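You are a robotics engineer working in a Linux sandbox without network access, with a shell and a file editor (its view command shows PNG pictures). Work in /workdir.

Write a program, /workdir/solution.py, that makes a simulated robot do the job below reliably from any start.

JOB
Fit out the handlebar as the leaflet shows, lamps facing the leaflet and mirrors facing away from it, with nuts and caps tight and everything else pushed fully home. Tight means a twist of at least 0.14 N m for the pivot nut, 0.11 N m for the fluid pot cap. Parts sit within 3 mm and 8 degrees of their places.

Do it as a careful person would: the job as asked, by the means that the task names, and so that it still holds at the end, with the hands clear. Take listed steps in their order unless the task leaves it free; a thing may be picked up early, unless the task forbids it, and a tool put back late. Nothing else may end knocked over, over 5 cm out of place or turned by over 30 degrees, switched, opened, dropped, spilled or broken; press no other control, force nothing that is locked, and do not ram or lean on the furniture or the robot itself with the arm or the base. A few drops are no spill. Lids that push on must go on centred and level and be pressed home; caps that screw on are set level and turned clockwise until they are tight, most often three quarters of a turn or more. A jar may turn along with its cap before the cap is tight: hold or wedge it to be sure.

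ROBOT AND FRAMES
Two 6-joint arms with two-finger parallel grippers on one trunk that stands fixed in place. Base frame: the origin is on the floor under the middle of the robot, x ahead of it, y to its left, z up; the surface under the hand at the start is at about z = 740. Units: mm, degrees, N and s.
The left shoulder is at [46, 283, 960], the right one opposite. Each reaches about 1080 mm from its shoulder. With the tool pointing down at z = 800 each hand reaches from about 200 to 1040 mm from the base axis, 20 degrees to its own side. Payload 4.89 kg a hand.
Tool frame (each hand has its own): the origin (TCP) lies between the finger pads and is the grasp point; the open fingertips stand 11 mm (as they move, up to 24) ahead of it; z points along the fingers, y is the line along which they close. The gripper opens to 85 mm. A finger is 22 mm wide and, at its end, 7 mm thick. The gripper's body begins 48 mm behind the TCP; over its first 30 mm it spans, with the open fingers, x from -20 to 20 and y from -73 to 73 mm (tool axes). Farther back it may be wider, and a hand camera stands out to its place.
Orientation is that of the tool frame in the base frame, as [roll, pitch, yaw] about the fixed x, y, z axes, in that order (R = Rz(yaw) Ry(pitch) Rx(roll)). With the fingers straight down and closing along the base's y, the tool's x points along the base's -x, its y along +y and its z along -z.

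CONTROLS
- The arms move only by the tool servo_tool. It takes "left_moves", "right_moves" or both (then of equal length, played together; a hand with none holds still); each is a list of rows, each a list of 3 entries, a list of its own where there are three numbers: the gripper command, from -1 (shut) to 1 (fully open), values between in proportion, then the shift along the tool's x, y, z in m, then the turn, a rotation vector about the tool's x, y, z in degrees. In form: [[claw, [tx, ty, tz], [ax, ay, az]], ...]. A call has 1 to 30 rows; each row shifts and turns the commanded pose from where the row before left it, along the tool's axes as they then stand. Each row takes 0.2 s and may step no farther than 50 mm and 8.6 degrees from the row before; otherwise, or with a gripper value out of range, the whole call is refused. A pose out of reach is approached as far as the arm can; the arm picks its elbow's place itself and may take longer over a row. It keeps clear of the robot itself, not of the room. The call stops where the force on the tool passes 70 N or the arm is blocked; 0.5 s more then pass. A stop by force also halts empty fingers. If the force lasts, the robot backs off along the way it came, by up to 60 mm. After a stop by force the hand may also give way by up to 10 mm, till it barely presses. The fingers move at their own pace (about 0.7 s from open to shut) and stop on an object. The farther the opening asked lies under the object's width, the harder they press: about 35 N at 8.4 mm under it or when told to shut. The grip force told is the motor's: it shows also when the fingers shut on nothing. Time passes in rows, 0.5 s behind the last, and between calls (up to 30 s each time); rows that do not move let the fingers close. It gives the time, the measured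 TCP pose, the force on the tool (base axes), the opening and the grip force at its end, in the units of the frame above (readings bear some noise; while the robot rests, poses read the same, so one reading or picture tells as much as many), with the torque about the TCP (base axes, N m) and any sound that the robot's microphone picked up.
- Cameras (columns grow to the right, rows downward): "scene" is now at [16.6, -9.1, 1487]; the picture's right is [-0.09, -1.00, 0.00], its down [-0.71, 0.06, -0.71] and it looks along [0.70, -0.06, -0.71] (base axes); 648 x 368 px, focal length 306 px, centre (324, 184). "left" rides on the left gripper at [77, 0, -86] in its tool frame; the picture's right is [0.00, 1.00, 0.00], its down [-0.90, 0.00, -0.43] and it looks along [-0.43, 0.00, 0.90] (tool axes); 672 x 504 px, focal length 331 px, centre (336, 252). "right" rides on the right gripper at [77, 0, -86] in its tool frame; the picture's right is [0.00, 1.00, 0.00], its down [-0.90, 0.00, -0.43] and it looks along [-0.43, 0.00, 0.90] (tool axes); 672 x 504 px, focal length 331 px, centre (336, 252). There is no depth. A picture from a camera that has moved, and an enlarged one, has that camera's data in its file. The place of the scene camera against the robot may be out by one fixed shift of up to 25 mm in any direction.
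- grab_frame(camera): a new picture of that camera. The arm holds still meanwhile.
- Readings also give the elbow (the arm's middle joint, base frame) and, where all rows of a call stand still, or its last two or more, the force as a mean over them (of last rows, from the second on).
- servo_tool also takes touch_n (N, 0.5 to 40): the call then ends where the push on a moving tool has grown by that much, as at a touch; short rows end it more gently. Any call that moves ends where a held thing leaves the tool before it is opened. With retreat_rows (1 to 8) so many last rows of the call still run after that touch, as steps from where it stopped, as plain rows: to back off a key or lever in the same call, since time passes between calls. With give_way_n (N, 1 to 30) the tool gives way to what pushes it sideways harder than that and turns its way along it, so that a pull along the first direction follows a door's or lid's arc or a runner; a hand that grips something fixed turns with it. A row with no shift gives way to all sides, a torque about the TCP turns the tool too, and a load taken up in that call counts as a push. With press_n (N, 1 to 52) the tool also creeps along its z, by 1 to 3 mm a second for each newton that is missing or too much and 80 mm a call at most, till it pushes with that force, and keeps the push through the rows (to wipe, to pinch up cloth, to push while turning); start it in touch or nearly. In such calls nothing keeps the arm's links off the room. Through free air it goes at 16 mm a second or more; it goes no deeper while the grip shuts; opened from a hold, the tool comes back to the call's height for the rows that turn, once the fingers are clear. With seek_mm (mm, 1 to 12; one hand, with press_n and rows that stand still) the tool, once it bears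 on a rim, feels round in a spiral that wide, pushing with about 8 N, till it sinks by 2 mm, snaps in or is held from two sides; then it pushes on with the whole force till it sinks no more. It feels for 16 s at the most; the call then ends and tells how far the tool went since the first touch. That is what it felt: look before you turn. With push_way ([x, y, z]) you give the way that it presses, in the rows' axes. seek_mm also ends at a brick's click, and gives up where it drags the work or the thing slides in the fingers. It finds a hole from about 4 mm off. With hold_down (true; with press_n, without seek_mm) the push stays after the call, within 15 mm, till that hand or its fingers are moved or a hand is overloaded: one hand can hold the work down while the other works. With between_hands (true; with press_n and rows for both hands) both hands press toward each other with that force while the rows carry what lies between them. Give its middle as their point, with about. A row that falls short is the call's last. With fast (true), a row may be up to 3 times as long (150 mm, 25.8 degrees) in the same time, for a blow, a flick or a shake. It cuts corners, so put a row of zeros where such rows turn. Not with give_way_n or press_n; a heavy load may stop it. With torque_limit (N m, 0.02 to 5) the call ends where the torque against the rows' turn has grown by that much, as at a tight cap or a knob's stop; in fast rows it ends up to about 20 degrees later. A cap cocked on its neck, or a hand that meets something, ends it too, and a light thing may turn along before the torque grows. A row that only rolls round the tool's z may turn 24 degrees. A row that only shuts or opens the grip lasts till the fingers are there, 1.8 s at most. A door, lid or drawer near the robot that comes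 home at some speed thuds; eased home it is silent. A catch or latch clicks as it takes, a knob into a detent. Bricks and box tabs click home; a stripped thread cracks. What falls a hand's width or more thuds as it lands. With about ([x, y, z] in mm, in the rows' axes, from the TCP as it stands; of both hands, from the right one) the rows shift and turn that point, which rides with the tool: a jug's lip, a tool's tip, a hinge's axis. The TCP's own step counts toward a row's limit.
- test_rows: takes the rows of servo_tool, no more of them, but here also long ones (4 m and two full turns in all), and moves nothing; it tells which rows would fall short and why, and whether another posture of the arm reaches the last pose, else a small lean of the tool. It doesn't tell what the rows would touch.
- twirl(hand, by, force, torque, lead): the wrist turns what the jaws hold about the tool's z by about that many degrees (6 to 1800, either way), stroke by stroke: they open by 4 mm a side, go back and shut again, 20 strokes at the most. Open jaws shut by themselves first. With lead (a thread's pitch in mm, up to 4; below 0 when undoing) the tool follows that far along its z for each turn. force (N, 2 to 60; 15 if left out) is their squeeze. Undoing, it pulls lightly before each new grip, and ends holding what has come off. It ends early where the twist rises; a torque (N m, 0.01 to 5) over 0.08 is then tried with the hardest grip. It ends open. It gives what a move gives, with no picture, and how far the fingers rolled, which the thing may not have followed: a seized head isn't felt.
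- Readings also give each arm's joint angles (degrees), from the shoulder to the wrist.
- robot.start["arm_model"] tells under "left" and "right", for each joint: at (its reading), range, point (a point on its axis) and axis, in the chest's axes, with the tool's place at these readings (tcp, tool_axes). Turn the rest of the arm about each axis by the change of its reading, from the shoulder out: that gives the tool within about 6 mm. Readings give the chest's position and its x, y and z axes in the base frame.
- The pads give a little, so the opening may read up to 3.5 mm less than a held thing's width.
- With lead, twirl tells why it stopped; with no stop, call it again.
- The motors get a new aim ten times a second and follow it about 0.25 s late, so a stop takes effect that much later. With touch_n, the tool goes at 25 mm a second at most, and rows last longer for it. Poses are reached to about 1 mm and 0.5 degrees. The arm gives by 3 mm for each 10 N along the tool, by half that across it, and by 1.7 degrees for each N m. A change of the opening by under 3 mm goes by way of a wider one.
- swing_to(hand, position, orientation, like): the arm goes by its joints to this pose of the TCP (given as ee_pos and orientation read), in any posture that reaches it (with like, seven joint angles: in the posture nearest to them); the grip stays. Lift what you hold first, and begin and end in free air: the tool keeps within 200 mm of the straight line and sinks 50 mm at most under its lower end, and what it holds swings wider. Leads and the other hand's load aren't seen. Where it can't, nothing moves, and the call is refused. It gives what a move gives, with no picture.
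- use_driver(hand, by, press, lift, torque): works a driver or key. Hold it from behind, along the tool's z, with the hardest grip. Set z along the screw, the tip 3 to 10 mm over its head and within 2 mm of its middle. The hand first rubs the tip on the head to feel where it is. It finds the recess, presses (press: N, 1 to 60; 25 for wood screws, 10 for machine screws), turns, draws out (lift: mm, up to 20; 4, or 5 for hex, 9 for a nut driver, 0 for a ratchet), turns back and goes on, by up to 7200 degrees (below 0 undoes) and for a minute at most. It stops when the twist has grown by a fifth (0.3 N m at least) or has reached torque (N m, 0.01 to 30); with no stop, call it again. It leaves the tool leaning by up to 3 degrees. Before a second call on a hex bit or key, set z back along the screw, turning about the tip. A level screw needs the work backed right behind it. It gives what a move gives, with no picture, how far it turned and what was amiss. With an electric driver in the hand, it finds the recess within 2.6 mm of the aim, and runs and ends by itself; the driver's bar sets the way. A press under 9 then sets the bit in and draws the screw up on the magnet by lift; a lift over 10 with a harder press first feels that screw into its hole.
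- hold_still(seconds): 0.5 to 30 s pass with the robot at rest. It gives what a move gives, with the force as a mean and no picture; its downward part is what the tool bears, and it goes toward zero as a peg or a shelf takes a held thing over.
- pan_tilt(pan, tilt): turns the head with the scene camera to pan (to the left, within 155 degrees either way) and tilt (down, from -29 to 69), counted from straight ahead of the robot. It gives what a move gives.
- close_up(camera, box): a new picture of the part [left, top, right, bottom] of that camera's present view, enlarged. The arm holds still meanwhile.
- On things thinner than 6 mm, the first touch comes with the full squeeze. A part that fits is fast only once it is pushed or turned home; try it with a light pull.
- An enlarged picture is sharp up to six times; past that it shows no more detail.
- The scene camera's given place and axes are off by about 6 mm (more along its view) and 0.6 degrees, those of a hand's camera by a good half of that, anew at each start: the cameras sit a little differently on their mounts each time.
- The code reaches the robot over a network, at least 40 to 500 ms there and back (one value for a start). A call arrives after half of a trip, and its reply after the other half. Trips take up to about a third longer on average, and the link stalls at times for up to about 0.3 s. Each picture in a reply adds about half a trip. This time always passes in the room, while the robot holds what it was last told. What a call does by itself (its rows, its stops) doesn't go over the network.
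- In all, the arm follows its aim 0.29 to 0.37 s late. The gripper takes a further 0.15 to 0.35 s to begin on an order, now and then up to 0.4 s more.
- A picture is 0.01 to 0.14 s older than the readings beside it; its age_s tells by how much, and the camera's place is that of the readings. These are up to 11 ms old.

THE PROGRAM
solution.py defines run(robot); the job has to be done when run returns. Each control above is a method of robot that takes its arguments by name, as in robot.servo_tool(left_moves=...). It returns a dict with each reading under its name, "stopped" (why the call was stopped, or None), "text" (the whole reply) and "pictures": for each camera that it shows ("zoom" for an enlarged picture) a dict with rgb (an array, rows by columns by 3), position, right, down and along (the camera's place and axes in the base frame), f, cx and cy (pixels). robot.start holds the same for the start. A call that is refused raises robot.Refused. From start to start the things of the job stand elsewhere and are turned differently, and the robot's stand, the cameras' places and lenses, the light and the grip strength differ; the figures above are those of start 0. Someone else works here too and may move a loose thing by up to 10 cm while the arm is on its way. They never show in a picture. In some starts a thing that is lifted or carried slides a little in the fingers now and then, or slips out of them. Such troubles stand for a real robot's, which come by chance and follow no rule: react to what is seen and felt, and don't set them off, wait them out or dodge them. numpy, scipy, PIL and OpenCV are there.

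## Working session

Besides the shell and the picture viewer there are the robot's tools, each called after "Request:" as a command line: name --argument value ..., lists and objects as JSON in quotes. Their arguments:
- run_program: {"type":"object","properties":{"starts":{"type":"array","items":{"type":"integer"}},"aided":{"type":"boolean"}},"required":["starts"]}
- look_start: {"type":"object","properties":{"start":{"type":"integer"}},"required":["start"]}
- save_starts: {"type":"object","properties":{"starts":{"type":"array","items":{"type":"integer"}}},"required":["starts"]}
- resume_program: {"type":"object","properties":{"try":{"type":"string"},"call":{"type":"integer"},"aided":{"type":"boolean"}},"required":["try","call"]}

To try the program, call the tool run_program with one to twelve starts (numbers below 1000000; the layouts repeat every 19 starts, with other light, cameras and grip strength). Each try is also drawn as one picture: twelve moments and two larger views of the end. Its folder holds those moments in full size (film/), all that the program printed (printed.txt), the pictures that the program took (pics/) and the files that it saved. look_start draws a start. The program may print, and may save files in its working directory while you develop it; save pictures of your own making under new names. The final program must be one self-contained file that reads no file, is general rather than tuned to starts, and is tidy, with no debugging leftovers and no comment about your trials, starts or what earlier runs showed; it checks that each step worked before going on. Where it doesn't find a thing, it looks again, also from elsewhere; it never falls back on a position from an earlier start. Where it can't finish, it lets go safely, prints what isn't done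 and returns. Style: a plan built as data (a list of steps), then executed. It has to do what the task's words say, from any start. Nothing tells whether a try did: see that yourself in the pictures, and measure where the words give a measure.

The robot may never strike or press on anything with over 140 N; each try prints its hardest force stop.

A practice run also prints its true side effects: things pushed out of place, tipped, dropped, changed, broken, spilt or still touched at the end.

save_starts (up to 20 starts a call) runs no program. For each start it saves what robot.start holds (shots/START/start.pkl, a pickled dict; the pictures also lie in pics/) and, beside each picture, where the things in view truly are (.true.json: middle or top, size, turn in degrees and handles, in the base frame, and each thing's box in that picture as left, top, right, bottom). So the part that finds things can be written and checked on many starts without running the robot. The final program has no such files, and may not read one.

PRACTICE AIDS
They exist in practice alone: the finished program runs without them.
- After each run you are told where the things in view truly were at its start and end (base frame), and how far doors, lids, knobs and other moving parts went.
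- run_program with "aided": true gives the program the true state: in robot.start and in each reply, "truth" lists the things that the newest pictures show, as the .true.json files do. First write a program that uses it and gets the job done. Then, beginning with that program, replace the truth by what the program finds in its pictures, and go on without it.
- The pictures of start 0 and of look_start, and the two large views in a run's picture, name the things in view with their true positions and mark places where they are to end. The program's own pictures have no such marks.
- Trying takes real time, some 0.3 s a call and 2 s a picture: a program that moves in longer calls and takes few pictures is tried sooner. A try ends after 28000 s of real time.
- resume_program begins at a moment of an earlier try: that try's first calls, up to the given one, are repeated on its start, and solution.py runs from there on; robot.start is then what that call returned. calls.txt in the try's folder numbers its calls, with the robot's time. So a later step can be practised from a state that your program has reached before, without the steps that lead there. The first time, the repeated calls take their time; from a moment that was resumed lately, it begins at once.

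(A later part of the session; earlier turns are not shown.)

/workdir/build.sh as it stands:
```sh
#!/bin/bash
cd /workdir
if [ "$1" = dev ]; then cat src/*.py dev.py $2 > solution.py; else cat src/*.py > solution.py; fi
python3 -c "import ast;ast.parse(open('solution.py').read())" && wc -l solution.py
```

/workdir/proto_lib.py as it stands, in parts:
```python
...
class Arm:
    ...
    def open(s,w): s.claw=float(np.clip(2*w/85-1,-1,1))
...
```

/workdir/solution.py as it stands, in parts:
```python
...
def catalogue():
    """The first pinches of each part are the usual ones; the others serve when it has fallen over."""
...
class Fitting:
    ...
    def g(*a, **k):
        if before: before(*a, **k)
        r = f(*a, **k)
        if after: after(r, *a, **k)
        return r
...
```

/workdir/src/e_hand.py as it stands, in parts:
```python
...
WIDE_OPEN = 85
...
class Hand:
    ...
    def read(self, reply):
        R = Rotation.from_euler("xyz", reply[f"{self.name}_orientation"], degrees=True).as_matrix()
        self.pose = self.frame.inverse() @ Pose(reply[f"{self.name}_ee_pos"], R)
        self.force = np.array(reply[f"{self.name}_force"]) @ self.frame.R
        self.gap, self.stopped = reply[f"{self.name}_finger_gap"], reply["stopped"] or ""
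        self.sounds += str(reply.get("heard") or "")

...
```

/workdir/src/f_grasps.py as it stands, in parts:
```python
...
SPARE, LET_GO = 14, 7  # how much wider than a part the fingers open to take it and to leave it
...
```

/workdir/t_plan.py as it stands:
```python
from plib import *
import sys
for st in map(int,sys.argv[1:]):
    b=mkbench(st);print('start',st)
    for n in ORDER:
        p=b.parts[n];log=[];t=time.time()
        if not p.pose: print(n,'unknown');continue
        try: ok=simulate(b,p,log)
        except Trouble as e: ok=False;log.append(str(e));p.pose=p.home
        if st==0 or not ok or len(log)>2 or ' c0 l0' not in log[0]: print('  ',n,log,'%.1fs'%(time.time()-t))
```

```bash
cd /workdir && cat src/e_hand.py && cat src/h_fitter.py
```

```text
# ---------------------------------------------------------------- a hand

WORKPLACE = Pose((700, 0, 740 - TABLE))  # stands in for the bar's frame until the bar has been seen
LOOK = Pose((-20, 0, -85))  # from a grasp to the pose from which the camera sees the part best
BACK = Pose((0, 0, -45))  # from a grasp to where the fingers are clear of the part
WIDE_OPEN = 85
ZOOM_BOX = [202, 151, 470, 353]
STIFFNESS = 2.6  # of the arm, in N per mm
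ARM_LENGTH = 816  # from the shoulder to the wrist
MAX_TILT, MAX_TWIST = 61, 168


class Trouble(Exception):
    """Something did not go as it should."""
    patience = 4  # how often in a row it may come up


class Impasse(Trouble):
    """A trouble that is not likely to go away."""
    patience = 2


class Hand:
    """An arm with its gripper and camera. Its poses and forces are in the bar's frame."""

    def __init__(self, robot, name, side):
        self.robot, self.name, self.side = robot, name, side
        self.frame, self.mount, self.sounds, self.opening = WORKPLACE, HAND_CAMERA, "", WIDE_OPEN
        self.shoulder = np.add(robot.start["chest position"], robot.start["arm_model"][name]["point"][0])
        self.read(robot.start)
        self.aim = self.pose

    def read(self, reply):
        R = Rotation.from_euler("xyz", reply[f"{self.name}_orientation"], degrees=True).as_matrix()
        self.pose = self.frame.inverse() @ Pose(reply[f"{self.name}_ee_pos"], R)
        self.force = np.array(reply[f"{self.name}_force"]) @ self.frame.R
        self.gap, self.stopped = reply[f"{self.name}_finger_gap"], reply["stopped"] or ""
        self.sounds += str(reply.get("heard") or "")

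    def rebase(self, bar, views=()):
        """Count from this newly measured pose of the bar."""
        back = bar.inverse()
        self.frame, self.pose, self.aim = self.frame @ bar, back @ self.pose, back @ self.aim
        for view in views:
            view.tool = back @ view.tool

    def reaches(self, tool):
        """Whether the arm is long enough, and its wrist, with its three short links, neither folded flat nor wound up."""
        inward, ahead, down = 134, 100, 242
        tool = self.frame @ tool
        centre = tool.place((0, 0, -down)) - self.shoulder
        heading = np.arctan2(centre[1], centre[0]) + self.side * np.arcsin(inward / np.hypot(*centre[:2]))
        link = np.cross(tool.R[:, 2], (-np.sin(heading), np.cos(heading), 0))
        wrist = centre - ahead * unit(link)
        roll = np.degrees(np.arctan2(link @ tool.R[:, 1], -link @ tool.R[:, 0]))
        return (link @ link > 0.1 and wrist @ wrist < ARM_LENGTH ** 2 + inward ** 2
                and abs(roll) < MAX_TWIST and abs(roll - twist(tool.R)) < 180)

    def strain(self, tool, max_tilt=MAX_TILT):
        """How awkward a pose of the tool is. The arm must be able to draw back from it, too."""
        slope, roll = tilt(tool.R), twist(tool.R)
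        if slope > max_tilt or abs(roll) > MAX_TWIST or not all(map(self.reaches, (tool, tool @ LOOK))):
            return np.inf
        return 0.8 * slope + 0.1 * abs(roll - twist(outward(self.side))) + max(0, abs(roll) - 135)

    def look(self, zoom=False):
        if zoom:
            picture = self.robot.close_up(camera=self.name, box=ZOOM_BOX)["pictures"]["zoom"]
        else:
            picture = self.robot.grab_frame(camera=self.name)["pictures"][self.name]
        return View(picture, self.pose, self.mount, self.gap)

    def row(self, shift=(0, 0, 0), spin=(0, 0, 0)):
        return [float(np.clip(2 * self.opening / WIDE_OPEN - 1, -1, 1)),
                [float(x) / 1000 for x in shift], [float(x) for x in spin]]

    def rows(self, start, end, step):
        poses = start.toward(end, step)
        return [self.row((two.p - one.p) @ one.R, turn_between(one.R, two.R)) for one, two in zip(poses, poses[1:])]

    def servo(self, rows, **options):
        for first in range(0, len(rows), 30):
            self.read(self.robot.servo_tool(**{f"{self.name}_moves": rows[first:first + 30]}, **options))
            if self.stopped:
                break

    def move(self, *legs, step=45):
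        """Go through free air from pose to pose; a leg may be a pair of a pose and its own step length."""
        rows = []
        for leg in legs:
            target, length = leg if isinstance(leg, tuple) else (leg, step)
            rows += self.rows(self.aim, target, length)
            self.aim = target
        self.servo(rows + [self.row()])
        distance, angle = self.pose.apart(self.aim)
        if self.stopped or distance > 15 or angle > 6:
            self.aim = self.pose
            raise Trouble(self.stopped or "the arm fell short of its aim")
        share = 1 if distance > 3 else 0.5  # a small miss is partly the arm's own scatter
        self.aim = Pose(self.aim.p + share * (self.pose.p - self.aim.p),
                        self.aim.R @ turn(turn_between(self.aim.R, self.pose.R), share))

    def feel(self, target, touch=6, step=5):
        """Go straight toward a pose, but stop at a touch."""
        start = self.aim
        self.servo(self.rows(start, target, step), touch_n=touch)
        way = unit(target.p - start.p + 1e-9)
        self.aim = Pose(target.p + way * ((self.pose.p - target.p) @ way), target.R) if self.stopped else target

    def press(self, force, way, **options):
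        """Push with this force; the aim is then as far ahead of the tool as the arm has given."""
        self.servo([self.row()] * 3, press_n=force, push_way=[float(x) for x in way @ self.aim.R], **options)
        self.aim = self.pose + way * max(0, -self.force @ way) / STIFFNESS

    def unload(self, way):
        for _ in range(3):
            load = -self.force @ way
            if load < 4:
                break
            target = self.aim - way * load / STIFFNESS
            self.servo(self.rows(self.aim, target, 3))
            self.aim = target

    def jaws(self, opening):
        if opening != self.opening:
            self.opening = opening
            self.servo([self.row()])

    def holds(self, grasp):
        return self.opening == 0 and (3 if grasp.rough else grasp.width - 3.5) < self.gap < grasp.width + 3.5

    def let_go(self, spare):
        """Open the fingers by so much, if they are shut, and draw them back."""
        if self.opening == 0:
            self.jaws(self.gap + spare)
        self.move((self.aim @ BACK, 12), (self.aim @ LOOK, 25))

    def twirl(self, angle, thread, squeeze=15):
        """Turn what is between the fingers by this angle at most, and tell whether it has come tight."""
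        turned = 0
        while abs(angle - turned) > 30:
            by = float(np.clip(angle - turned, -720, 720))
            tighten = {"torque": 1.6 * thread.torque} if by > 0 else {}
            reply = self.robot.twirl(hand=self.name, by=by, force=squeeze, lead=thread.pitch * np.sign(by), **tighten)
            self.read(reply)
            self.aim, self.opening = self.pose, self.gap
            turned += np.sign(by) * abs(reply["fingers rolled"])
            reached = re.search(r"at about ([\d.]+) N m", self.stopped)
            if "torque asked for" in self.stopped or (tighten and reached and float(reached[1]) > 1.2 * thread.torque):
                return True
            if "twist" in self.stopped or abs(reply["fingers rolled"]) < 10:
                break
        return False


def twist(R):
    """How far a tool is turned about its own z, counted from DOWN."""
    R = DOWN.T @ R
    return np.degrees(np.arctan2(R[1, 0] - R[0, 1], R[0, 0] + R[1, 1]))


def tilt(R):
    return np.degrees(np.arccos(np.clip(-R[2, 2], -1, 1)))


def station(target, distance, elevation, heading=0):
    """The pose of a tool whose camera looks at the target from this distance."""
    camera = turn(Z, heading) @ turn(Y, elevation - 90) @ DOWN @ turn(Z, 90)
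    return Pose(target - distance * camera[:, 2], camera) @ HAND_CAMERA.inverse()


# ---------------------------------------------------------------- fitting a part

ATTEMPTS = 12
PUSH = 18
LAST_TURN = 110  # of a nut or cap, before it is tight


class Fitting:
    """The work on one part, from the table to its home."""

    def __init__(self, bench, name):
        self.bench, self.part = bench, bench.parts[name]
        self.hand = bench.hands[self.part.side]
        self.grasp = None
        self.hold = None  # the part's pose in the tool's frame, while the hand has it
        self.looks = None  # from the hold to the pose in which the model best covers the held part in a picture
        self.likeness = 0  # how well it did so when the hold was new
        self.misses = 0  # with this hold
        self.doubts = 0  # how often a picture has spoken against a hold
        self.source = None  # where the part was taken from
        self.failed = []  # poses of the tool in which the fingers did not get it

    def run(self):
        part, troubles = self.part, []
        for _ in range(ATTEMPTS):
            try:
                if not self.hold:
                    self.pick_up()
                if self.misses >= 2:
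                    self.set_down(self.source)
                elif self.hand.side != part.side:
                    self.hand_over()
                elif not self.bench.planner(part).can_fit(self.grasp):
                    self.set_down()
                else:
                    self.put_on()
                    part.pose, part.fitted = part.home, True
                    return
            except Trouble as trouble:
                print(f"{part.name}: {trouble}")
                self.recover()
                troubles.append(str(trouble))
                if troubles[-trouble.patience:] == [str(trouble)] * trouble.patience:
                    break
        if self.hold:
            self.give_up()

    def give_up(self):
        """Lay the part back; failing that, lower it where it is until it bears on something."""
        hand, part = self.hand, self.part
        with suppress(Trouble):
            self.set_down(self.source)
        if self.hold:
            hand.feel(hand.aim + Z * (TABLE - hand.aim.p[2]))
            part.pose, part.lost, self.hold = self.held, True, None
            hand.let_go(LET_GO)

    @property
    def held(self):
        return self.hand.pose @ self.hold

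    def check_grip(self):
        if not self.hand.holds(self.grasp):
            raise Trouble("it is not between the fingers")

    def doubt(self):
        """Whether to heed a picture that speaks against the hold. Some holds hide the part, so there is a limit."""
        self.doubts += 1
        return self.doubts <= 2

    def recover(self):
        """After a trouble, go on holding the part if it is still there; else open and back off."""
        hand, part = self.hand, self.part
        if self.hold and hand.holds(self.grasp):
            self.misses += 1
            return
        if self.hold:
            part.pose, self.hold = self.held, None
            part.lost = not part.started(part.pose)
        elif hand.opening == 0:
            part.lost = True
        if hand.opening == 0:
            hand.jaws(self.grasp.width + SPARE)
        if room(gripper_at([hand.aim], hand.opening), self.bench.things(), 15) < 15 or hand.aim.p[2] < TABLE + 50:
            hand.feel(hand.aim @ BACK, touch=20)

    def pick_up(self):
        part = self.part
        self.hand, self.grasp = hand, grasp = self.bench.sight(part, self.failed)
        self.failed.append(part.pose @ grasp.entry)
        self.hold = self.close_on(hand, grasp)
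        self.note_looks()
        if self.likeness < STILL_THERE and not (grasp.rough or part.started(part.pose)) and self.doubt():
            self.hold = None
            raise Trouble("it does not sit in the fingers as it should")
        if not part.started(part.pose):
            first, *others = way_out(part.pose.place(part.skin), hand.aim, grasp)
            self.source = part.pose + others[-1] * (1, 1, 0) if grasp.rough else part.pose
            hand.move((hand.aim + first, 5), *(hand.aim + shift for shift in others), step=12 if grasp.rough else 25)
            self.check_grip()
        self.failed.pop()

    def close_on(self, hand, grasp):
        """Reach for the part and shut the fingers, which centre it. Returns the hold."""
        tool = self.part.pose @ grasp.entry
        for target in (tool @ BACK, tool):
            hand.feel(target)
            if hand.pose.apart(target)[0] > (4 if hand.stopped else 8):
                raise Trouble("the hand met something on the way to it")
        hand.jaws(0)
        if not hand.holds(grasp):
            raise Trouble("it is not between the fingers")
        self.misses = 0
        return Pose((hand.pose.inverse() @ tool).p * (1, 0, 1)) @ grasp.tool.inverse()

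    def note_looks(self):
        """See how the part looks in a new hold."""
        view, solids = self.bench.look(self.hand, self.part), self.part.solids
        seen = refine([view], solids, self.held, np.eye(3), np.eye(3), (4, 3, 2), (2, 2))
        self.looks, self.likeness = self.held.inverse() @ seen, match([view], solids, seen)

    def hand_over(self):
        """Pass the part to its own hand, in the air."""
        bench, part, giver, taker = self.bench, self.part, self.hand, self.bench.hands[self.part.side]
        _, pose, grasp = bench.planner(part).meeting(self.grasp)
        part.pose = None
        self.bring(pose)
        taker.opening = grasp.width + SPARE
        try:
            view = bench.look(taker, part, self.held @ grasp.tool @ LOOK)
            view.screens.append((giver.pose, gripper_solids(giver.gap)))
            part.pose = refine([view], part.solids, self.held, np.eye(3), np.eye(3), trust=(1, 2))
            hold = self.close_on(taker, grasp)
        except Trouble:
            taker.let_go(grasp.width + SPARE)
            bench.park(taker.side)
            raise
        self.hand, self.grasp, self.hold, self.source = taker, grasp, hold, None
        giver.let_go(SPARE)
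        self.note_looks()
        bench.park(giver.side)

    def bring(self, pose):
        """Carry the part to a pose and allow for any slide in the fingers. Tells whether its hold is known."""
        hand, part = self.hand, self.part
        self.check_grip()
        if not (part.started(self.held) and part.started(pose)):
            self.bench.travel(hand, pose @ self.hold.inverse(), part, self.hold)
            self.check_grip()
        known = self.measure_hold()
        tool = pose @ self.hold.inverse()
        if max(hand.pose.apart(tool)) > 2:
            hand.move(tool, step=10)
        return known

    def measure_hold(self):
        """A part slides between the pads, mostly downward, and one that is held by its end sags."""
        hand, part = self.hand, self.part
        view, (across, closing, _) = self.bench.look(hand, part), hand.pose.R.T
        down = unit(closing * closing[2] - Z)
        guesses = [(self.held + slide * down, 0.005 * slide) for slide in range(0, 17, 4)]
        guesses += [(hand.pose @ hold, 0.02) for hold in sagged(part, self.hold, hand.pose, range(4, 37, 4))]
        poses = [refine([view], part.solids, guess @ self.looks, [4 * down, across], [closing], (4, 3, 2, 2), (0.5, 1))
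                 for guess, _ in guesses]
        scores = [match([view], part.solids, pose) - doubt for pose, (_, doubt) in zip(poses, guesses)]
        if max(scores) > max(STILL_THERE, match([view], part.solids, self.held @ self.looks) + 0.15):
            self.hold = hand.pose.inverse() @ poses[np.argmax(scores)] @ self.looks.inverse()
        return max(scores) > max(self.likeness, STILL_THERE) / 2

    def draw_off(self):
        """Take a part that has started on its way back out, unless it is fast. Tells whether it is free."""
        hand, part = self.hand, self.part
        if part.started(self.held):
            hand.feel(hand.aim + part.way * (part.short(self.held) - part.run - HOVER), touch=12)
        return not part.started(self.held) or part.short(self.held) > part.run

    def set_down(self, pose=None):
        """Lay the part down in this pose, or else at a free place and so that it is easier to take."""
        hand, part = self.hand, self.part
        if self.draw_off():
            part.pose = self.held
            pose = pose or self.bench.free_place(part, self.grasp)
            self.bring(pose + LIFT * Z)
            hand.feel(pose @ self.hold.inverse() - 1.5 * Z, touch=4, step=3)
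            if self.held.p[2] > pose.p[2] + 4:
                hand.press(8, -Z, seek_mm=4)
            hand.unload(-Z)
        part.pose, self.hold = self.held, None
        part.lost = not part.started(part.pose)
        hand.let_go(LET_GO)

    def put_on(self):
        hand, part = self.hand, self.part
        caught = part.thread and part.started(self.held) and part.short(self.held) < part.thread.lift - 1.5
        fast = caught or not self.draw_off()
        if not fast and not self.bring(part.home - part.way * (part.run + HOVER)) and self.doubt():
            self.misses += 1
            raise Trouble("it has shifted in the fingers")
        hand.sounds = "snap" if fast and part.short(self.held) < 3 else ""
        if not caught:
            self.seat()
        if part.thread:
            self.screw_on()
        else:
            self.push_home()
        part.pose, self.hold = part.home, None
        hand.let_go(LET_GO)
        self.check_home(fast)

    def seat(self):
        """Push the part on; wherever it bears too early, feel round for the way in."""
        hand, part = self.hand, self.part
        slack = part.thread.lift + 1.5 if part.thread else 3
        for spiral in (4, 4, 7):
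            hand.feel(hand.aim + part.way * (part.short(self.held) + 3))
            self.check_grip()
            if not part.thread and (part.short(self.held) < slack or "snap" in hand.sounds):
                return
            hand.press(8 if part.thread else 15, part.way, seek_mm=spiral)
            self.check_grip()
            if part.short(self.held) < slack or "snap" in hand.sounds:
                return
        raise Trouble(f"it stops {part.short(self.held):.0f} mm short of its home")

    def push_home(self):
        hand, part = self.hand, self.part
        for force in (PUSH, 2 * PUSH):
            hand.press(force, part.way)
            hand.unload(part.way)
            self.check_grip()
            if not part.snaps or "snap" in hand.sounds.split("pop")[-1]:
                return
        raise Trouble("it has not snapped in")

    def screw_on(self):
        hand, part, thread = self.hand, self.part, self.part.thread
        lever = self.bench.lever_under(part)
        part.pose, self.hold = self.held, None
        square = Pose(part.pose.p) @ self.grasp.tool
        if max(hand.pose.apart(square)) > 2.5:
            hand.jaws(self.grasp.width + SPARE)
            hand.feel(square)
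        if hand.twirl(thread.angle - LAST_TURN, thread):
            jammed = part.short(hand.pose @ self.grasp.tool.inverse()) > 2.5
            hand.twirl(-thread.angle if jammed else -LAST_TURN, thread, 40)
            if jammed:
                raise Trouble("it has jammed on its thread")
        if lever:
            self.straighten(lever)
        if not any(hand.twirl(300, thread, squeeze) for squeeze in (15, 25, 40)):
            raise Trouble("it does not come tight")

    def straighten(self, lever):
        """A turning nut drags its lever round, so set the lever's end right before the nut bites."""
        hand = self.hand
        nut = Pose(hand.pose.p, outward(hand.side))
        end = lever.solids[1].points.mean(axis=0)
        tool = lever.home @ Pose(R=turn(Z, 0.7)) @ Pose(end + Z * (finger_reach(14) - 12), outward(hand.side))
        hand.jaws(self.grasp.width + SPARE)
        hand.move((hand.aim + 60 * Z, 15), tool + 70 * Z)
        hand.jaws(45)
        hand.move(tool, step=15)
        for opening in (25, 14, 45):
            hand.jaws(opening)
        hand.move((tool + 70 * Z, 25), nut + 60 * Z)
        hand.jaws(self.grasp.width + SPARE)
        hand.move(nut + 20 * Z, step=20)
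        hand.feel(nut)

    def check_home(self, felt_fast):
        """See that the part has stayed where the hand left it, and that a nut has its lever in line."""
        bench, hand, part = self.bench, self.hand, self.part
        view = bench.look(hand, part)
        seen = part.seen_near(view, part.home)
        if match([view], part.solids, seen) < STILL_THERE:
            if not felt_fast:
                raise Trouble("it is not to be seen at its home")
        elif part.short(seen) > 2:
            part.pose = seen
            raise Trouble("it is not fully home")
        lever = bench.lever_under(part)
        if lever and abs(self.out_of_line(lever)) > 2.5:
            raise Trouble("its lever is out of line")

    def out_of_line(self, lever):
        """How far a fitted lever's middle has swung from its place."""
        tool = lever.home @ Pose((0, 40 * lever.side, 110), outward(lever.side))
        pose = refine([self.bench.look(self.hand, lever, tool)], lever.solids, lever.home, [X / 4, Y / 4], [Z],
                      (10, 6, 4, 3, 2))
        return pose.place(lever.middle)[0] - lever.home.place(lever.middle)[0]
```

```bash
cd /workdir && cat src/f_grasps.py && cat src/i_plan.py src/a_head.py
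```

```text
# ---------------------------------------------------------------- choosing grasps

LIFT = 25  # frees any part from its stand
SPARE, LET_GO = 14, 7  # how much wider than a part the fingers open to take it and to leave it
LEAN = 10
DETOUR = 300  # the cost of laying a part down and taking it anew
MEETING = np.array([-140, 0, 130])  # where one hand passes a part to the other


def gripper_solids(opening):
    """The fingers, then the palm, the box on its back, the camera and the wrist, in the tool frame."""
    palm, *fingers = finger_solids(min(opening, WIDE_OPEN))
    box, camera = block(None, (-52, -25), (-20, 20), (-114, -77)), block(None, (35, 102), (-24, 24), (-125, -72))
    return fingers + [palm, box, camera, lathed(None, Z, (0, 0, 0), [(-300, 55), (-150, 48)])]


@lru_cache
def gripper_skin(opening):
    pitches = [4] * 2 + [7] * 6 + [12, 7, 12, 12]
    return np.vstack([solid.skin(pitch) for solid, pitch in zip(gripper_solids(opening), pitches)])


def gripper_at(tools, opening):
    return np.vstack([tool.place(gripper_skin(round(opening))) for tool in tools])


def room(points, things, enough=6.0):
    """How near the points come to any of the things, given as (pose, solids) pairs."""
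    for pose, solids in things:
        local = pose.inverse().place(points)
        local = local[within(local, np.vstack([solid.points for solid in solids]), enough)]
        for solid in solids:
            near = local[within(local, solid.points, enough)]
            if len(near):
                enough = min(enough, (near @ solid.planes[:, :3].T + solid.planes[:, 3]).max(axis=1).min())
    return enough


def within(points, others, margin):
    return ((points > others.min(axis=0) - margin) & (points < others.max(axis=0) + margin)).all(axis=1)


def approach(tool):
    """Poses along the way to and from a grasp."""
    return [tool, tool @ Pose(BACK.p / 2), tool @ BACK, tool @ LOOK]


def way_out(points, tool, grasp):
    """The shifts that take up a part with these points. A rough pinch draws it from under the bar at a slant."""
    axis = tool.R[:, 2]
    if not grasp.rough:
        return [LIFT * Z, LIFT * Z + BACK.p[2] * axis]
    slant = 3 * Z + (LIFT - 3) * axis / axis[2]
    return [3 * Z, slant, slant - X * max(0, (points + slant)[:, 0].max() + 45) * (axis[0] > 0.25)]


def way_over(hand, target, things, skin, wished):
    """The corners of a way, near the wished height, on which these points that ride with the tool keep clear.

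    The wrist never turns the long way round. Best is a way on which the arm can follow every pose.
    """
    clear = []
    for height in sorted(range(-35, 300, 20), key=lambda height: abs(height - wished - 1)):
        up, over = (pose + Z * max(0, height - pose.p[2]) for pose in (hand.aim, target))
        far_round = abs(twist(up.R) - twist(over.R)) > 150 or up.apart(over)[1] > 140
        corners = [up, Pose((up.p + over.p) / 2, DOWN), over] if far_round else [up, over]
        way = [pose for one, two in zip(corners, corners[1:]) for pose in one.toward(two, 25)]
        swept = (pose.place(skin) for pose in way)
        if all(points[:, 2].min() > TABLE + 60 and room(points, things, 20) >= 20 for points in swept):
            if all(map(hand.reaches, way[1:])):
                return corners
            clear.append(corners)
    if not clear:
        raise Trouble("the arm has no free way there")
    return min(clear, key=lambda corners: corners[-1].p[2])


def sagged(part, hold, tool, angles):
    """The holds that come about if the part's weight swings it down about the pads by these angles."""
    pads = Pose((0, 0, 19))
    moment = np.cross(hold.place(part.middle) - pads.p, -tool.R[2]) @ Y
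    if abs(moment) < 45:
        return []
    return [pads @ Pose(R=turn(Y, angle * np.sign(moment))) @ pads.inverse() @ hold for angle in angles]


def lowest(tool, openings):
    """The height over the table of the gripper's lowest point at these openings."""
    return min((gripper_skin(round(opening)) @ tool.R[2]).min() for opening in openings) + tool.p[2] - TABLE


def can_take(pose, grasp):
    tool = pose @ grasp.entry
    return tilt(tool.R) <= MAX_TILT and lowest(tool, (grasp.width, grasp.width + SPARE)) > 1


def rough_pinches(part):
    """Pinches from all sides on a part as it lies, whether or not the pads meet it squarely."""
    skin, middle = part.pose.place(np.vstack([solid.skin(3) for solid in part.solids])), part.pose.place(part.middle)
    cells = np.round((skin - middle) / 35) @ (100, 1, 0)
    spots = [skin[cells == cell].mean(axis=0) for cell in np.unique(cells) if (cells == cell).sum() > 80]
    for heading, slope, flip in itertools.product(range(0, 360, 15), (0, 20, 35, 48, 60), (0, 180)):
        R = turn(Z, heading) @ turn(Y, -slope) @ DOWN @ turn(Z, flip)
        for spot, bite in itertools.product(spots, (8, 1, -6)):
            tips = spot + bite * R[:, 2]
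            tips[2] += max(0, 2 - lowest(Pose(tips - finger_reach(0) * R[:, 2], R), [0]))
            x, y, z = ((skin - tips) @ R).T
            between, beside, beyond = (y[(abs(x) < wide) & (z < far)] for wide, far in ((11, -2), (17, -2), (11, 4)))
            if len(between) > 20 and np.ptp(between) < WIDE_OPEN - 8 and np.ptp(beyond) < np.ptp(between) + 7:
                width = np.ptp(between)
                tool = Pose(tips + R @ (0, between.min() + width / 2, -finger_reach(width)), R)
                cost = 4 * (np.ptp(beside) + np.ptp(beyond) - 2 * width - bite) + np.linalg.norm(spot - middle)
                yield Grasp(part.pose.inverse() @ tool, width, cost, handle=True, rough=True)


def cheapest(options, room_for):
    """The cheapest of the (cost, ...) options, where a tight fit costs extra and none at all is out."""
    best = None
    for cost, *option in sorted(options, key=lambda option: option[0]):
        if cost >= (best[0] if best else np.inf):
            break
        space = room_for(*option)
        if space > 1 and (not best or cost + 10 * (6 - space) < best[0]):
            best = cost + 10 * (6 - space), *option
    return best


class Planner:
    """Chooses how to take a part, and how to get it into a grasp in which it can be fitted."""

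    def __init__(self, part, hands, things):
        self.part, self.things = part, things
        self.hand, self.other = hands[part.side], hands[-part.side]
        self.can_fit, self.drops, self.meeting = map(lru_cache(None), (self.can_fit, self.drops, self.meeting))

    def can_fit(self, grasp):
        """Whether the part can be brought home in this grasp. What is screwed on must be held along its axis."""
        part, tool = self.part, self.part.home @ grasp.tool
        if self.hand.strain(tool) == np.inf or grasp.handle or (part.thread and grasp.cost > 0):
            return False
        path = approach(tool) + [tool - part.way * (part.run + HOVER) * share for share in (0.3, 0.6, 1)]
        return self.hand.reaches(path[-1] + LIFT * Z) and room(
            gripper_at(path, grasp.width + LET_GO), self.things + [(part.home, part.solids)], 1) > 0.5

    def drops(self, grasp):
        """Each way of lying that this grasp can give the part: its number, a cost, the pose and the fall to it."""
        part, drops = self.part, {}
        lies = [(number, rest @ spin) for number, rest in enumerate(part.rests) for spin in part.spins]
        for number, rest in lies:
            tool = rest @ grasp.tool
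            if tilt(tool.R) <= MAX_TILT:
                fall = max(0, 0.5 - lowest(tool, [grasp.width, grasp.width + LET_GO]))
                if fall < 6:
                    cost = 15 * fall + tilt(tool.R) + DETOUR * grasp.rough
                    drops[number, *tool.R[2].round(1)] = number, cost, rest, fall
        if grasp.rough:  # it is safest to lay it down as it lay
            up = part.pose.R[2]
            drops[None] = max(lies, key=lambda lie: lie[1].R[2] @ up)[0], 0, part.standing(-up), 0
        return list(drops.values())

    def onward(self, hand, grasp, detours):
        """What it costs to get the part home from this grasp, given what it costs from each way of lying."""
        if hand is self.other:
            return DETOUR + self.meeting(grasp)[0] if grasp.handle and self.meeting(grasp) else np.inf
        if self.can_fit(grasp):
            return grasp.cost
        return DETOUR + 0.2 * grasp.cost + min([np.inf] + [detours[n] + cost for n, cost, _, _ in self.drops(grasp)])

    @cached_property
    def usable(self):
        """For each way of lying, the grasps that the table leaves room for."""
        part = self.part
        return [[grasp for grasp in part.grasps if any(can_take(rest @ spin, grasp) for spin in part.spins)]
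                for rest in part.rests]

    @cached_property
    def detours(self):
        detours = [np.inf] * len(self.usable)
        for _ in range(4):
            detours = [min([np.inf] + [self.onward(hand, grasp, detours) for grasp in grasps
                                       for hand in (self.hand, self.other)]) for grasps in self.usable]
        return detours

    def costs(self, grasps):
        """The (cost, hand, grasp) of each way to go on with one of these grasps, cheapest first."""
        costs = [(self.onward(hand, grasp, self.detours), hand, grasp)
                 for grasp in grasps for hand in (self.hand, self.other)]
        return sorted((each for each in costs if each[0] < np.inf), key=lambda each: each[0])

    def meeting(self, handle):
        """For a part that the other hand holds by this handle: a cost, a pose in the air and its own hand's grasp."""
        part, options = self.part, []
        for grasp in part.grasps:
            own, other = -grasp.tool.R[:, 2], -handle.tool.R[:, 2]
            if own @ other < 0.6 and self.can_fit(grasp):
                level = Rotation.align_vectors([Y * part.side], [own - other])[0].as_matrix()
                for roll in range(0, 360, 15):
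                    pose = Pose(MEETING, turn(Y, roll) @ level) @ Pose(-(grasp.tool.p + handle.tool.p) / 2)
                    tools = {self.hand: pose @ grasp.tool, self.other: pose @ handle.tool}
                    strain = sum(hand.strain(tool, 75) + abs(twist(tool.R)) / 3 for hand, tool in tools.items())
                    options.append((grasp.cost + strain / 2, pose, grasp))

        @lru_cache
        def room_for(grasp):
            return min(room(gripper_at(approach(one.tool), one.width + SPARE), [(two.tool, gripper_solids(two.width))],
                            18) for one, two in ((grasp, handle), (handle, grasp))) - 12

        return cheapest(options, lambda _, grasp: room_for(grasp))

    def room_to_take(self, pose, grasp, things):
        """The room for the hand on its way to the part, and for both on their way out and up."""
        part, tool, opening = self.part, pose @ grasp.entry, grasp.width + SPARE
        if room(gripper_at([tool], opening), things, 2) <= 1:
            return 0
        skin = pose.place(part.skin)
        shifts = way_out(skin, tool, grasp)
        shifts += [(shifts[-2] + shifts[-1]) / 2, shifts[-1] + 35 * Z, shifts[-1] + 70 * Z]
        path = approach(tool) + [tool @ LOOK + 50 * Z] + [tool + shift for shift in shifts]
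        load = 2 if part.started(pose) else room(np.vstack([skin + shift for shift in shifts[1:]]), things, 2)
        return min(room(gripper_at(path, opening), things), load + 4,
                   3 * room(gripper_at(path[:3], opening), [(pose, part.solids)], 2))

    def take(self, lying, costs, things, failed=(), leans=(0,)):
        """The cheapest way to take the part, unlike those that failed: cost, hand, grasp and the pose spun to suit."""
        options, poses = [], [lying @ spin for spin in self.part.spins]
        for (cost, hand, upright), lean in itertools.product(costs, leans):
            grasp = replace(upright, lean=lean)
            for pose in (pose for pose in ([lying] if grasp.rough else poses) if can_take(pose, grasp)):
                tool = pose @ grasp.entry
                repeats = sum(distance < 8 and angle < 35 for distance, angle in map(tool.apart, failed))
                options.append((cost + 5 * abs(lean) + hand.strain(tool) + 25 * repeats ** 4, hand, grasp, pose))
        return cheapest(options, lambda _, grasp, pose: self.room_to_take(pose, grasp, things))

    def choose_grasp(self, failed):
        """How to take the part as it lies, if at all: best in a grasp in which it can be fitted at once."""
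        part, leans = self.part, (0, LEAN, -LEAN)
        near = [grasp for grasp in part.grasps
                if any(tilt((part.pose @ spin @ grasp.tool).R) <= MAX_TILT + LEAN for spin in part.spins)]
        direct = [(grasp.cost, self.hand, grasp) for grasp in near if self.can_fit(grasp)]
        choice = self.take(part.pose, direct, self.things, failed, leans)
        if choice and choice[0] < 1.3 * DETOUR:
            return choice
        choice = self.take(part.pose, self.costs(near), self.things, failed, leans)
        if part.started(part.pose) or (choice and choice[0] < 5 * DETOUR):
            return choice
        rough = [(grasp.cost, self.hand, grasp) for grasp in rough_pinches(part)]
        return self.take(part.pose, rough, self.things, failed) or choice

    def choose_drop(self, grasp, stands, area):
        """A pose within the area in which to leave the held part, so that it can be taken better."""
        part, options = self.part, []
        spots = [np.array([x, y, 0]) for x in np.arange(*area[:, 0], 20) for y in np.arange(*area[:, 1], 20)]
        middle = np.array([-170, 0, 0])
        for number, cost, rest, fall in sorted(self.drops(grasp), key=lambda drop: self.detours[drop[0]] + drop[1])[:3]:
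            costs = [each for each in self.costs(self.usable[number]) if each[0] < self.detours[number] + DETOUR / 2]
            for heading in range(0, 360, 30):
                pose = Pose(R=turn(Z, heading)) @ rest
                ahead = self.take(pose + middle, costs[:40], [])
                for spot in spots if ahead else ():
                    later, hand, next_grasp, lying = ahead
                    lying = lying - middle + spot
                    strain = self.hand.strain(pose @ grasp.tool + spot) + 0.1 * hand.strain(lying @ next_grasp.tool)
                    options.append((cost + later + strain + 0.2 * np.linalg.norm(spot - part.pose.p),
                                    pose + spot + Z * fall, lying, next_grasp))

        def room_for(pose, lying, next_grasp):
            shadow = pose.place(part.skin) * (1, 1, 0) + Z * (TABLE + 5)
            overhead = np.vstack([shadow + Z * height for height in (0, 40, 80, 100)])
            if (not within(shadow[:, :2], area, 0).all() or room(shadow, stands, 8) < 8
                    or room(overhead, self.things, 22) < 22):
                return 0
            return min(self.room_to_take(*each, self.things + stands) for each in ((pose, grasp), (lying, next_grasp)))

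        return cheapest(options, room_for)

# ---------------------------------------------------------------- the plan

def fit(bench, *names):
    """Fit parts whose order is free. One that fails gets another try after the rest, which may have been in its way."""
    for name in names + names[:-1]:
        if not bench.parts[name].fitted:
            Fitting(bench, name).run()
    if not all(bench.parts[name].fitted for name in names):
        raise Trouble("a part would not go on")


PLAN = [
    (Bench.survey, 1),
    (Bench.survey, -1),
    (fit, "right switch pod", "left switch pod"),
    (fit, "left grip", "right grip"),
    (fit, "right weight", "left weight"),
    (fit, "left lever", "right lever"),
    (fit, "right nut", "left nut"),
    (fit, "left cap", "right cap", "key"),
    (fit, "display", "right indicator", "left indicator", "headlamp"),
    (fit, "left mirror", "right mirror"),
]


def run(robot):
    bench = Bench(robot)
    try:
        for action, *subjects in PLAN:
            action(bench, *subjects)
    except (Trouble, robot.Refused) as trouble:
        print(f"Stopped: {trouble}")
    for side in bench.hands:
        with suppress(Trouble, robot.Refused):
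            bench.park(side)
    left_over = [part.name for part in bench.parts.values() if not part.fitted]
    print("Not done: " + ", ".join(left_over) if left_over else "The handlebar is fitted out.")
"""Fit out the handlebar as its leaflet shows.

The bar and the parts are found by laying the outlines of simple solid models over the pictures.
Lengths are in mm, angles in degrees, forces in N. The bar's frame has its origin in the middle of
the tube, x toward the leaflet, y to the left along the tube and z up. Each part's frame lies
parallel to it when the part is fitted.
"""
import itertools
import re
from contextlib import suppress
from dataclasses import dataclass, replace
from functools import cached_property, lru_cache

import cv2
import numpy as np
from scipy.optimize import least_squares
from scipy.spatial import ConvexHull, KDTree
from scipy.spatial.transform import Rotation

X, Y, Z = np.eye(3)


# ---------------------------------------------------------------- poses

def turn(axis, degrees):
    return Rotation.from_rotvec(np.radians(degrees) * np.asarray(axis, float)).as_matrix()


def turn_between(start, end):
    """The rotation vector, in degrees and in the axes of start, that leads from start to end."""
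    return np.degrees(Rotation.from_matrix(start.T @ end).as_rotvec())


def unit(vectors):
    vectors = np.asarray(vectors, float)
    return vectors / np.linalg.norm(vectors, axis=-1, keepdims=True)


class Pose:
    def __init__(self, p=(0, 0, 0), R=np.eye(3)):
        self.p, self.R = np.array(p, float), np.array(R, float)

    def __matmul__(self, other):
        return Pose(self.place(other.p), self.R @ other.R)

    def __add__(self, shift):
        return Pose(self.p + shift, self.R)

    def __sub__(self, shift):
        return Pose(self.p - shift, self.R)

    def place(self, points):
        return np.asarray(points) @ self.R.T + self.p

    def inverse(self):
        return Pose(-self.p @ self.R, self.R.T)

    def apart(self, other):
        """Distance and angle to another pose."""
        return np.linalg.norm(self.p - other.p), np.linalg.norm(turn_between(self.R, other.R))

    def toward(self, other, step):
        """The poses on the straight way to another, this one included, at most a step and 8.5 degrees apart."""
        distance, angle = self.apart(other)
        return [Pose(self.p + share * (other.p - self.p), self.R @ turn(turn_between(self.R, other.R), share))
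                for share in np.linspace(0, 1, int(max(distance / step, angle / 8.5)) + 2)]
```

```bash
cd /workdir && python3 - <<'E'
import re
p='src/e_hand.py'
s=open(p).read()
s=s.replace('''"""Whether the arm is long enough, and its wrist, with its three short links, neither folded flat nor wound up."""''','''"""Whether the arm is long enough, and its wrist of three short links neither folded flat nor wound up."""''')
s=s.replace('''        return self.opening == 0 and (3 if grasp.rough else grasp.width - 3.5) < self.gap < grasp.width + 3.5
''','''        least, most = (3, grasp.width + SPARE - 4) if grasp.rough else (grasp.width - 3.5, grasp.width + 3.5)
        return self.opening == 0 and least < self.gap < min(most, WIDE_OPEN - 3)
''')
open(p,'w').write(s)
E
awk 'length>120 {print FILENAME": "FNR": "length}' src/*.py; cat src/g_bench.py; grep -n "Grasp(" src/*.py
```

```text
# ---------------------------------------------------------------- finding things

REACH = np.array([(-245, -230), (260, 540)])  # where the left hand searches; the right one's area mirrors it
TRAVEL_HEIGHT = 125  # of an empty hand
FOUND = 0.65  # the match that it takes to have found a thing
SURE = 0.75  # to look no further
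STILL_THERE = 0.35  # and to believe that it is where the hand had it
CONVINCING = 22  # the evidence that it takes in enlarged pictures


class Bench:
    """What is known about the bar and the parts, and the looking that keeps it up to date."""

    def __init__(self, robot):
        self.hands = {1: Hand(robot, "left", 1), -1: Hand(robot, "right", -1)}
        self.parts = catalogue()
        self.stands, self.places = [], []

    def things(self, but=None):
        return [(Pose(), BAR), (Pose(), LEAFLET)] + [(part.pose, part.solids) for part in self.parts.values()
                                                     if part.pose and part is not but]

    def planner(self, part):
        return Planner(part, self.hands, self.things(but=part))

    def travel(self, hand, target, part=None, hold=None):
        """Go to a pose over the top of things. A part is carried slowly and low, but with room to sag."""
        skin = gripper_skin(round(max(hand.opening, hand.gap)))
        if hold:
            loads = [each.place(part.skin) for each in [hold] + sagged(part, hold, target, (12, 24, 36))]
            corners = way_over(hand, target, self.things(but=part), np.vstack([skin, *loads]), TABLE)
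        else:
            corners = way_over(hand, target, self.things(), skin, TRAVEL_HEIGHT)
        above = target + Z * min(25, corners[-1].p[2] - target.p[2])
        hand.move(corners[0], *corners, corners[-1], above, (target, 15), step=25 if hold else 45)

    def park(self, side):
        hand, rest = self.hands[side], Pose((-220, 480 * side, 260), outward(side))
        if hand.aim.apart(rest)[0] > 80:
            hand.opening = WIDE_OPEN
            self.travel(hand, rest)

    def call(self, side):
        """That side's hand, after the other one has made room for it."""
        self.park(-side)
        return self.hands[side]

    def lever_under(self, part):
        return self.parts[part.name.replace("nut", "lever")] if "nut" in part.name else None

    def look(self, hand, part=None, tool=None, zoom=False):
        """A picture of a part, taken from the given pose of the tool or from where it is."""
        if tool:
            self.travel(hand, tool)
        view = hand.look(zoom)
        view.screens = self.things(but=part) if part else []
        return view

    def tour(self, hand, part, tools):
        """Pictures of a part, one at a time, from those of these poses that the hand can get to."""
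        hand.opening = WIDE_OPEN
        for tool in tools:
            if hand.reaches(tool) and room(gripper_at([tool], WIDE_OPEN), self.things(), 20) >= 20:
                with suppress(Trouble):
                    yield self.look(hand, part, tool)

    def find_bar(self, hand):
        poses = [Pose(R=turn(Z, heading)) for heading in range(-20, 21, 2)]
        for x, y in ((0, 0), (-90, 0), (0, 200), (0, -200), (90, 0)):
            view = self.look(hand, tool=station(np.array([x, y, 0]), 380, 70))
            guesses = [refine([view], BAR, guess, [X, Y, Z], [Z], (10, 6, 4, 3))
                       for guess in sweep(view, BAR, poses, np.array([(x - 100, y - 120), (x + 100, y + 120)]))]
            for guess in sorted(guesses, key=lambda guess: -match([view], BAR, guess))[:1]:
                if match([view], BAR, guess) > 0.45:
                    for each in self.hands.values():
                        each.rebase(guess)
                    return
        raise Trouble("the handlebar is not to be seen")

    def survey(self, side):
        """Measure the bar and the hand's camera on it, then find the parts that this hand will fit."""
        hand = self.call(side)
        hand.jaws(WIDE_OPEN)
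        if hand.frame is WORKPLACE:
            self.find_bar(hand)
        views = [self.look(hand, tool=station(np.array([10, 20 * side, -10]), 280, elevation, heading * side))
                 for elevation, heading in ((68, 0), (52, 70), (27, 0), (52, -80))]
        hand.mount, bar = calibrate(views, BAR, Pose())
        hand.rebase(bar, views)
        if match(views, BAR, Pose()) < 0.45:
            raise Trouble("the handlebar does not look as the leaflet shows it")
        views += [self.look(hand, tool=station(np.array([x, y * side, z]), 330, elevation))
                  for x, y, z, elevation in ((-140, 110, -90, 80), (-120, 360, -90, 80), (100, 380, -40, 50))]
        for part in self.parts.values():
            if part.side == side:
                part.pose = next(iter(self.sightings(part, views, part.laid_out())), None)
                part.lost = not part.pose
                if part.pose:
                    self.note_place(part)

    def note_place(self, part):
        """Where a part was laid out there is table, and maybe a stand, with its twin on the other side."""
        corners = part.pose.place(part.points)[:, :2]
        self.places.append(corners)
        for mirror in (1, -1) if part.on_stand else ():
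            xs, ys = np.transpose([corners.min(axis=0) - 10, corners.max(axis=0) + 10])
            self.stands.append((Pose(), [block(None, xs, mirror * ys, (TABLE, TABLE + 18))]))

    def sightings(self, part, views, poses, least=FOUND):
        """Where the views show a part lying in one of these ways, likeliest first. Twins go to their own side."""
        others, area = self.things(but=part), np.sort(REACH * (1, part.side), axis=0)
        for view in views:
            view.screens = others
        found = []
        for view in views:
            for pose in sweep(view, part.solids, poses, area, keep=3 + len(poses) // 30):
                pose = refine([view], part.solids, pose, [X, Y], [Z], (4, 3, 2))
                if (match([view], part.solids, pose) > least - 0.1 and room(pose.place([part.middle]), others) > 4
                        and all(max(pose.apart(other)) > 4 for _, other in found)):
                    pose = refine(views, part.solids, pose, [X, Y], [Z], (3, 2))
                    found.append((match(views, part.solids, pose), pose))
        found.sort(key=lambda each: -each[0] - 0.06 * np.tanh(part.side * each[1].p[1] / 80))
        return [pose for score, pose in found if score > least]

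    def search(self, part):
        """Look for a part where it was last, then from one place after another, and inspect whatever is like it."""
        hand, before = self.call(part.side), part.pose or Pose((-140, 110 * part.side, TABLE))
        last = np.append(before.place(part.middle)[:2], TABLE)
        spots = [np.array([x, y * part.side, TABLE]) for x in (-140, 70) for y in (-90, 130, 370)]
        spots = sorted(spots + [last], key=lambda spot: np.linalg.norm(spot - last))
        tools = [station(spot, 360, 80) for spot in spots]
        tools += [station(np.array([20, y * part.side, TABLE]), 400, 45) for y in (0, 300)]
        part.pose, finds = None, [(FOUND - 0.15, None)]
        for spot in self.suspects(hand, part, tools):
            finds.append(self.inspect(hand, part, spot, before))
            if finds[-1][0] > SURE:
                break
        _, part.pose = max(finds, key=lambda find: find[0])
        if not part.pose:
            raise Impasse("it is not to be seen")
        part.lost = False

    def suspects(self, hand, part, tools):
        """The spots, one at a time, at which pictures from these poses show something like the part."""
        spots = []
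        for view in self.tour(hand, part, tools):
            for guess in self.sightings(part, [view], sum(part.all_fans(), []), FOUND - 0.15)[:3]:
                spot = guess.place(part.middle)
                if all(np.linalg.norm(spot - other) > 25 for other in spots):
                    spots.append(spot)
                    yield spot

    def inspect(self, hand, part, spot, before):
        """Look at what lies at a spot from three sides. Tells how well it matches the part, and in which pose."""
        sides = [station(spot, 370, elevation, heading * part.side)
                 for elevation, heading in ((52, -70), (45, 0), (52, 70), (80, 0), (65, 40), (65, -40))]
        pairs = [(view, self.look(hand, part, zoom=True)) for view in itertools.islice(self.tour(hand, part, sides), 3)]
        return likeliest_pose(part, *zip(*pairs), spot, before) if pairs else (0, None)

    def free_place(self, part, grasp):
        """Where to lay the held part down for a better grasp: among the places of the parts, best beside the stands."""
        places = np.vstack(self.places)
        area = np.array([places.min(axis=0), places.max(axis=0)])
        planner = self.planner(part)
        choice = planner.choose_drop(grasp, self.stands, area) or planner.choose_drop(grasp, [], area)
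        if not choice:
            raise Trouble("there is no room to lay it down")
        return choice[1]

    def sight(self, part, failed):
        """Go over a part and measure how it lies. Returns the hand and the grasp to take it with."""
        for _ in range(5):
            if part.lost:
                self.search(part)
            choice = self.planner(part).choose_grasp(failed)
            if not choice:
                part.lost = True
                raise Impasse("the fingers cannot get at it")
            _, hand, grasp, part.pose = choice
            self.call(hand.side)
            hand.opening = grasp.width + SPARE
            view = self.look(hand, part, part.pose @ grasp.entry @ LOOK)
            if part.started(part.pose):
                pose = part.seen_near(view, part.pose)
                if match([view], part.solids, pose) > STILL_THERE:
                    part.pose = pose
                return hand, grasp
            pose = refine([view], part.solids, part.pose, [X, Y], [Z])
            part.lost = match([view], part.solids, pose) < FOUND - 0.1
            if not part.lost:
                distance, angle = pose.apart(part.pose)
                part.pose = pose
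                if distance < 5 and angle < 8:
                    return hand, grasp
        raise Trouble("its place cannot be made out")


def lying_poses(part, views, spot):
    """The likeliest poses of a part that lies at a spot in one of its usual ways, maybe on top of something low."""
    solids, found = part.solids, []
    for view, fan in itertools.product(views, part.all_fans()):
        for pose in sweep(view, solids, fan, spot[:2] + [[-30], [30]], keep=1):
            pose = refine([view], solids, pose, [X, Y], [Z], (4, 3, 2))
            if match([view], solids, pose) > FOUND - 0.2:
                ray = (view.camera.p - spot) / (view.camera.p - spot)[2]
                pose = max((pose + rise * ray for rise in (0, 6, 12, 20)), key=lambda p: match(views, solids, p))
                pose = refine(views, solids, pose, np.eye(3), [Z], (5, 3, 2))
                if all(max(pose.apart(other)) > 4 for other in found):
                    found.append(pose)
    return sorted(found, key=lambda pose: -match(views, solids, pose))[:12]


def leaning_poses(part, views, spot):
    """The likeliest poses of a part that leans against something at a spot."""
    poses = [pose + spot * (1, 1, 0) for pose in part.tumbles]
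    shifts = np.array([(x, y, 0) for x, y in itertools.product(np.arange(-20, 21, 2.5), repeat=2)])
    scores = sum(np.array([view.likeness(part.solids, pose, shifts) for pose in poses]) for view in views)
    found = [refine(views, part.solids, poses[n] + shifts[scores[n].argmax()], np.eye(3), np.eye(3), (5, 3, 2), (5, 10))
             for n in np.argsort(-scores.max(axis=1))[:30]]
    return sorted(found, key=lambda pose: -match(views, part.solids, pose))[:5]


def likeliest_pose(part, views, close_ups, spot, before):
    """The match and the pose of a part at a spot. In doubt it lies level, and with the same side up as before."""
    solids = part.solids

    def weighed(pose, turns, reaches, doubt):
        pose = refine(close_ups, solids, pose, np.eye(3), turns, reaches, (5, 10))
        same_side_up = 1.05 if pose.R[2] @ before.R[2] > 0.9 else 1
        return evidence(close_ups, solids, pose) * doubt * same_side_up, pose

    options = [weighed(pose, [Z], (8, 5, 3, 2), 1) for pose in lying_poses(part, views, spot)]
    options += [weighed(pose, np.eye(3), (12, 8, 5, 3, 2), 0.9) for _, pose in options]
    options += [weighed(pose, np.eye(3), (8, 5, 3, 2), 0.8) for pose in leaning_poses(part, views, spot)]
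    options = [(weight, pose) for weight, pose in options if room(pose.place([part.middle]), views[0].screens) > 3]
    weight, best = max(options, key=lambda option: option[0], default=(0, None))
    return (match(views, solids, best), best) if weight > CONVINCING else (0, None)
src/d_parts.py:39:        grasps.append(Grasp(Pose(point + R @ (aside, 0, depth - finger_reach(width)), R), width,
src/f_grasps.py:114:                yield Grasp(part.pose.inverse() @ tool, width, cost, handle=True, rough=True)
```

```bash
cd /workdir && ./build.sh && cp -r src old/src_033 && python3 - <<'E'
import importlib.util
s=importlib.util.spec_from_file_location('s','solution.py');m=importlib.util.module_from_spec(s);s.loader.exec_module(m)
for n,p in m.catalogue().items():
    print(n,max(g.width for g in p.grasps))
E
python3 -m pyflakes solution.py 2>&1 | head; grep -n "truth\|open(\|imwrite\|savez" solution.py
```

```text
1742 solution.py
key 24
display 79
headlamp 50
left switch pod 47.5
left grip 32
left weight 32
left lever 20.8
left nut 20
left cap 31.1
left indicator 30.6
left mirror 18
right switch pod 47.5
right grip 32
right weight 32
right lever 20.8
right nut 20
right cap 31.1
right indicator 30.6
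right mirror 18
python3.13: No module named pyflakes
```

```bash
cd /workdir && sed -i 's/least < self.gap < min(most, WIDE_OPEN - 3)/least < self.gap < most/' src/e_hand.py && ./build.sh && rm -rf old/src_033 && cp -r src old/src_033 && python3 t_plan.py 0 2>&1 | tail -22
```

```text
1742 solution.py
start 0
   right switch pod ['r c0 l0 t0 w-86', 'fit'] 2.3s
   left switch pod ['l c0 l0 t0 w77', 'fit'] 1.7s
   left grip ['l c0 l0 t0 w89', 'fit'] 3.9s
   right grip ['r c0 l0 t0 w-89', 'fit'] 4.5s
   right weight ['r c0 l0 t0 w-89', 'fit'] 1.7s
   left weight ['l c0 l0 t0 w89', 'fit'] 1.8s
   left lever ['l c0 l0 t0 w89', 'fit'] 1.4s
   right lever ['r c0 l0 t0 w-89', 'fit'] 1.6s
   right nut ['r c0 l0 t0 w-89', 'fit'] 0.4s
   left nut ['l c0 l0 t0 w89', 'fit'] 0.6s
   left cap ['l c0 l0 t0 w89', 'fit'] 0.4s
   right cap ['r c0 l0 t0 w-14', 'fit'] 0.5s
   key ['l c0 l0 t0 w89', 'fit'] 1.8s
   display ['r c0 l0 t0 w-89', 'fit'] 1.8s
   right indicator ['r c0 l0 t0 w-89', 'fit'] 1.5s
   left indicator ['l c0 l0 t0 w89', 'fit'] 1.5s
   headlamp ['l c0 l0 t0 w89', 'fit'] 1.3s
   left mirror ['l c0 l0 t39 w0', 'fit'] 1.6s
   right mirror ['r c0 l0 t39 w0', 'fit'] 2.0s
```

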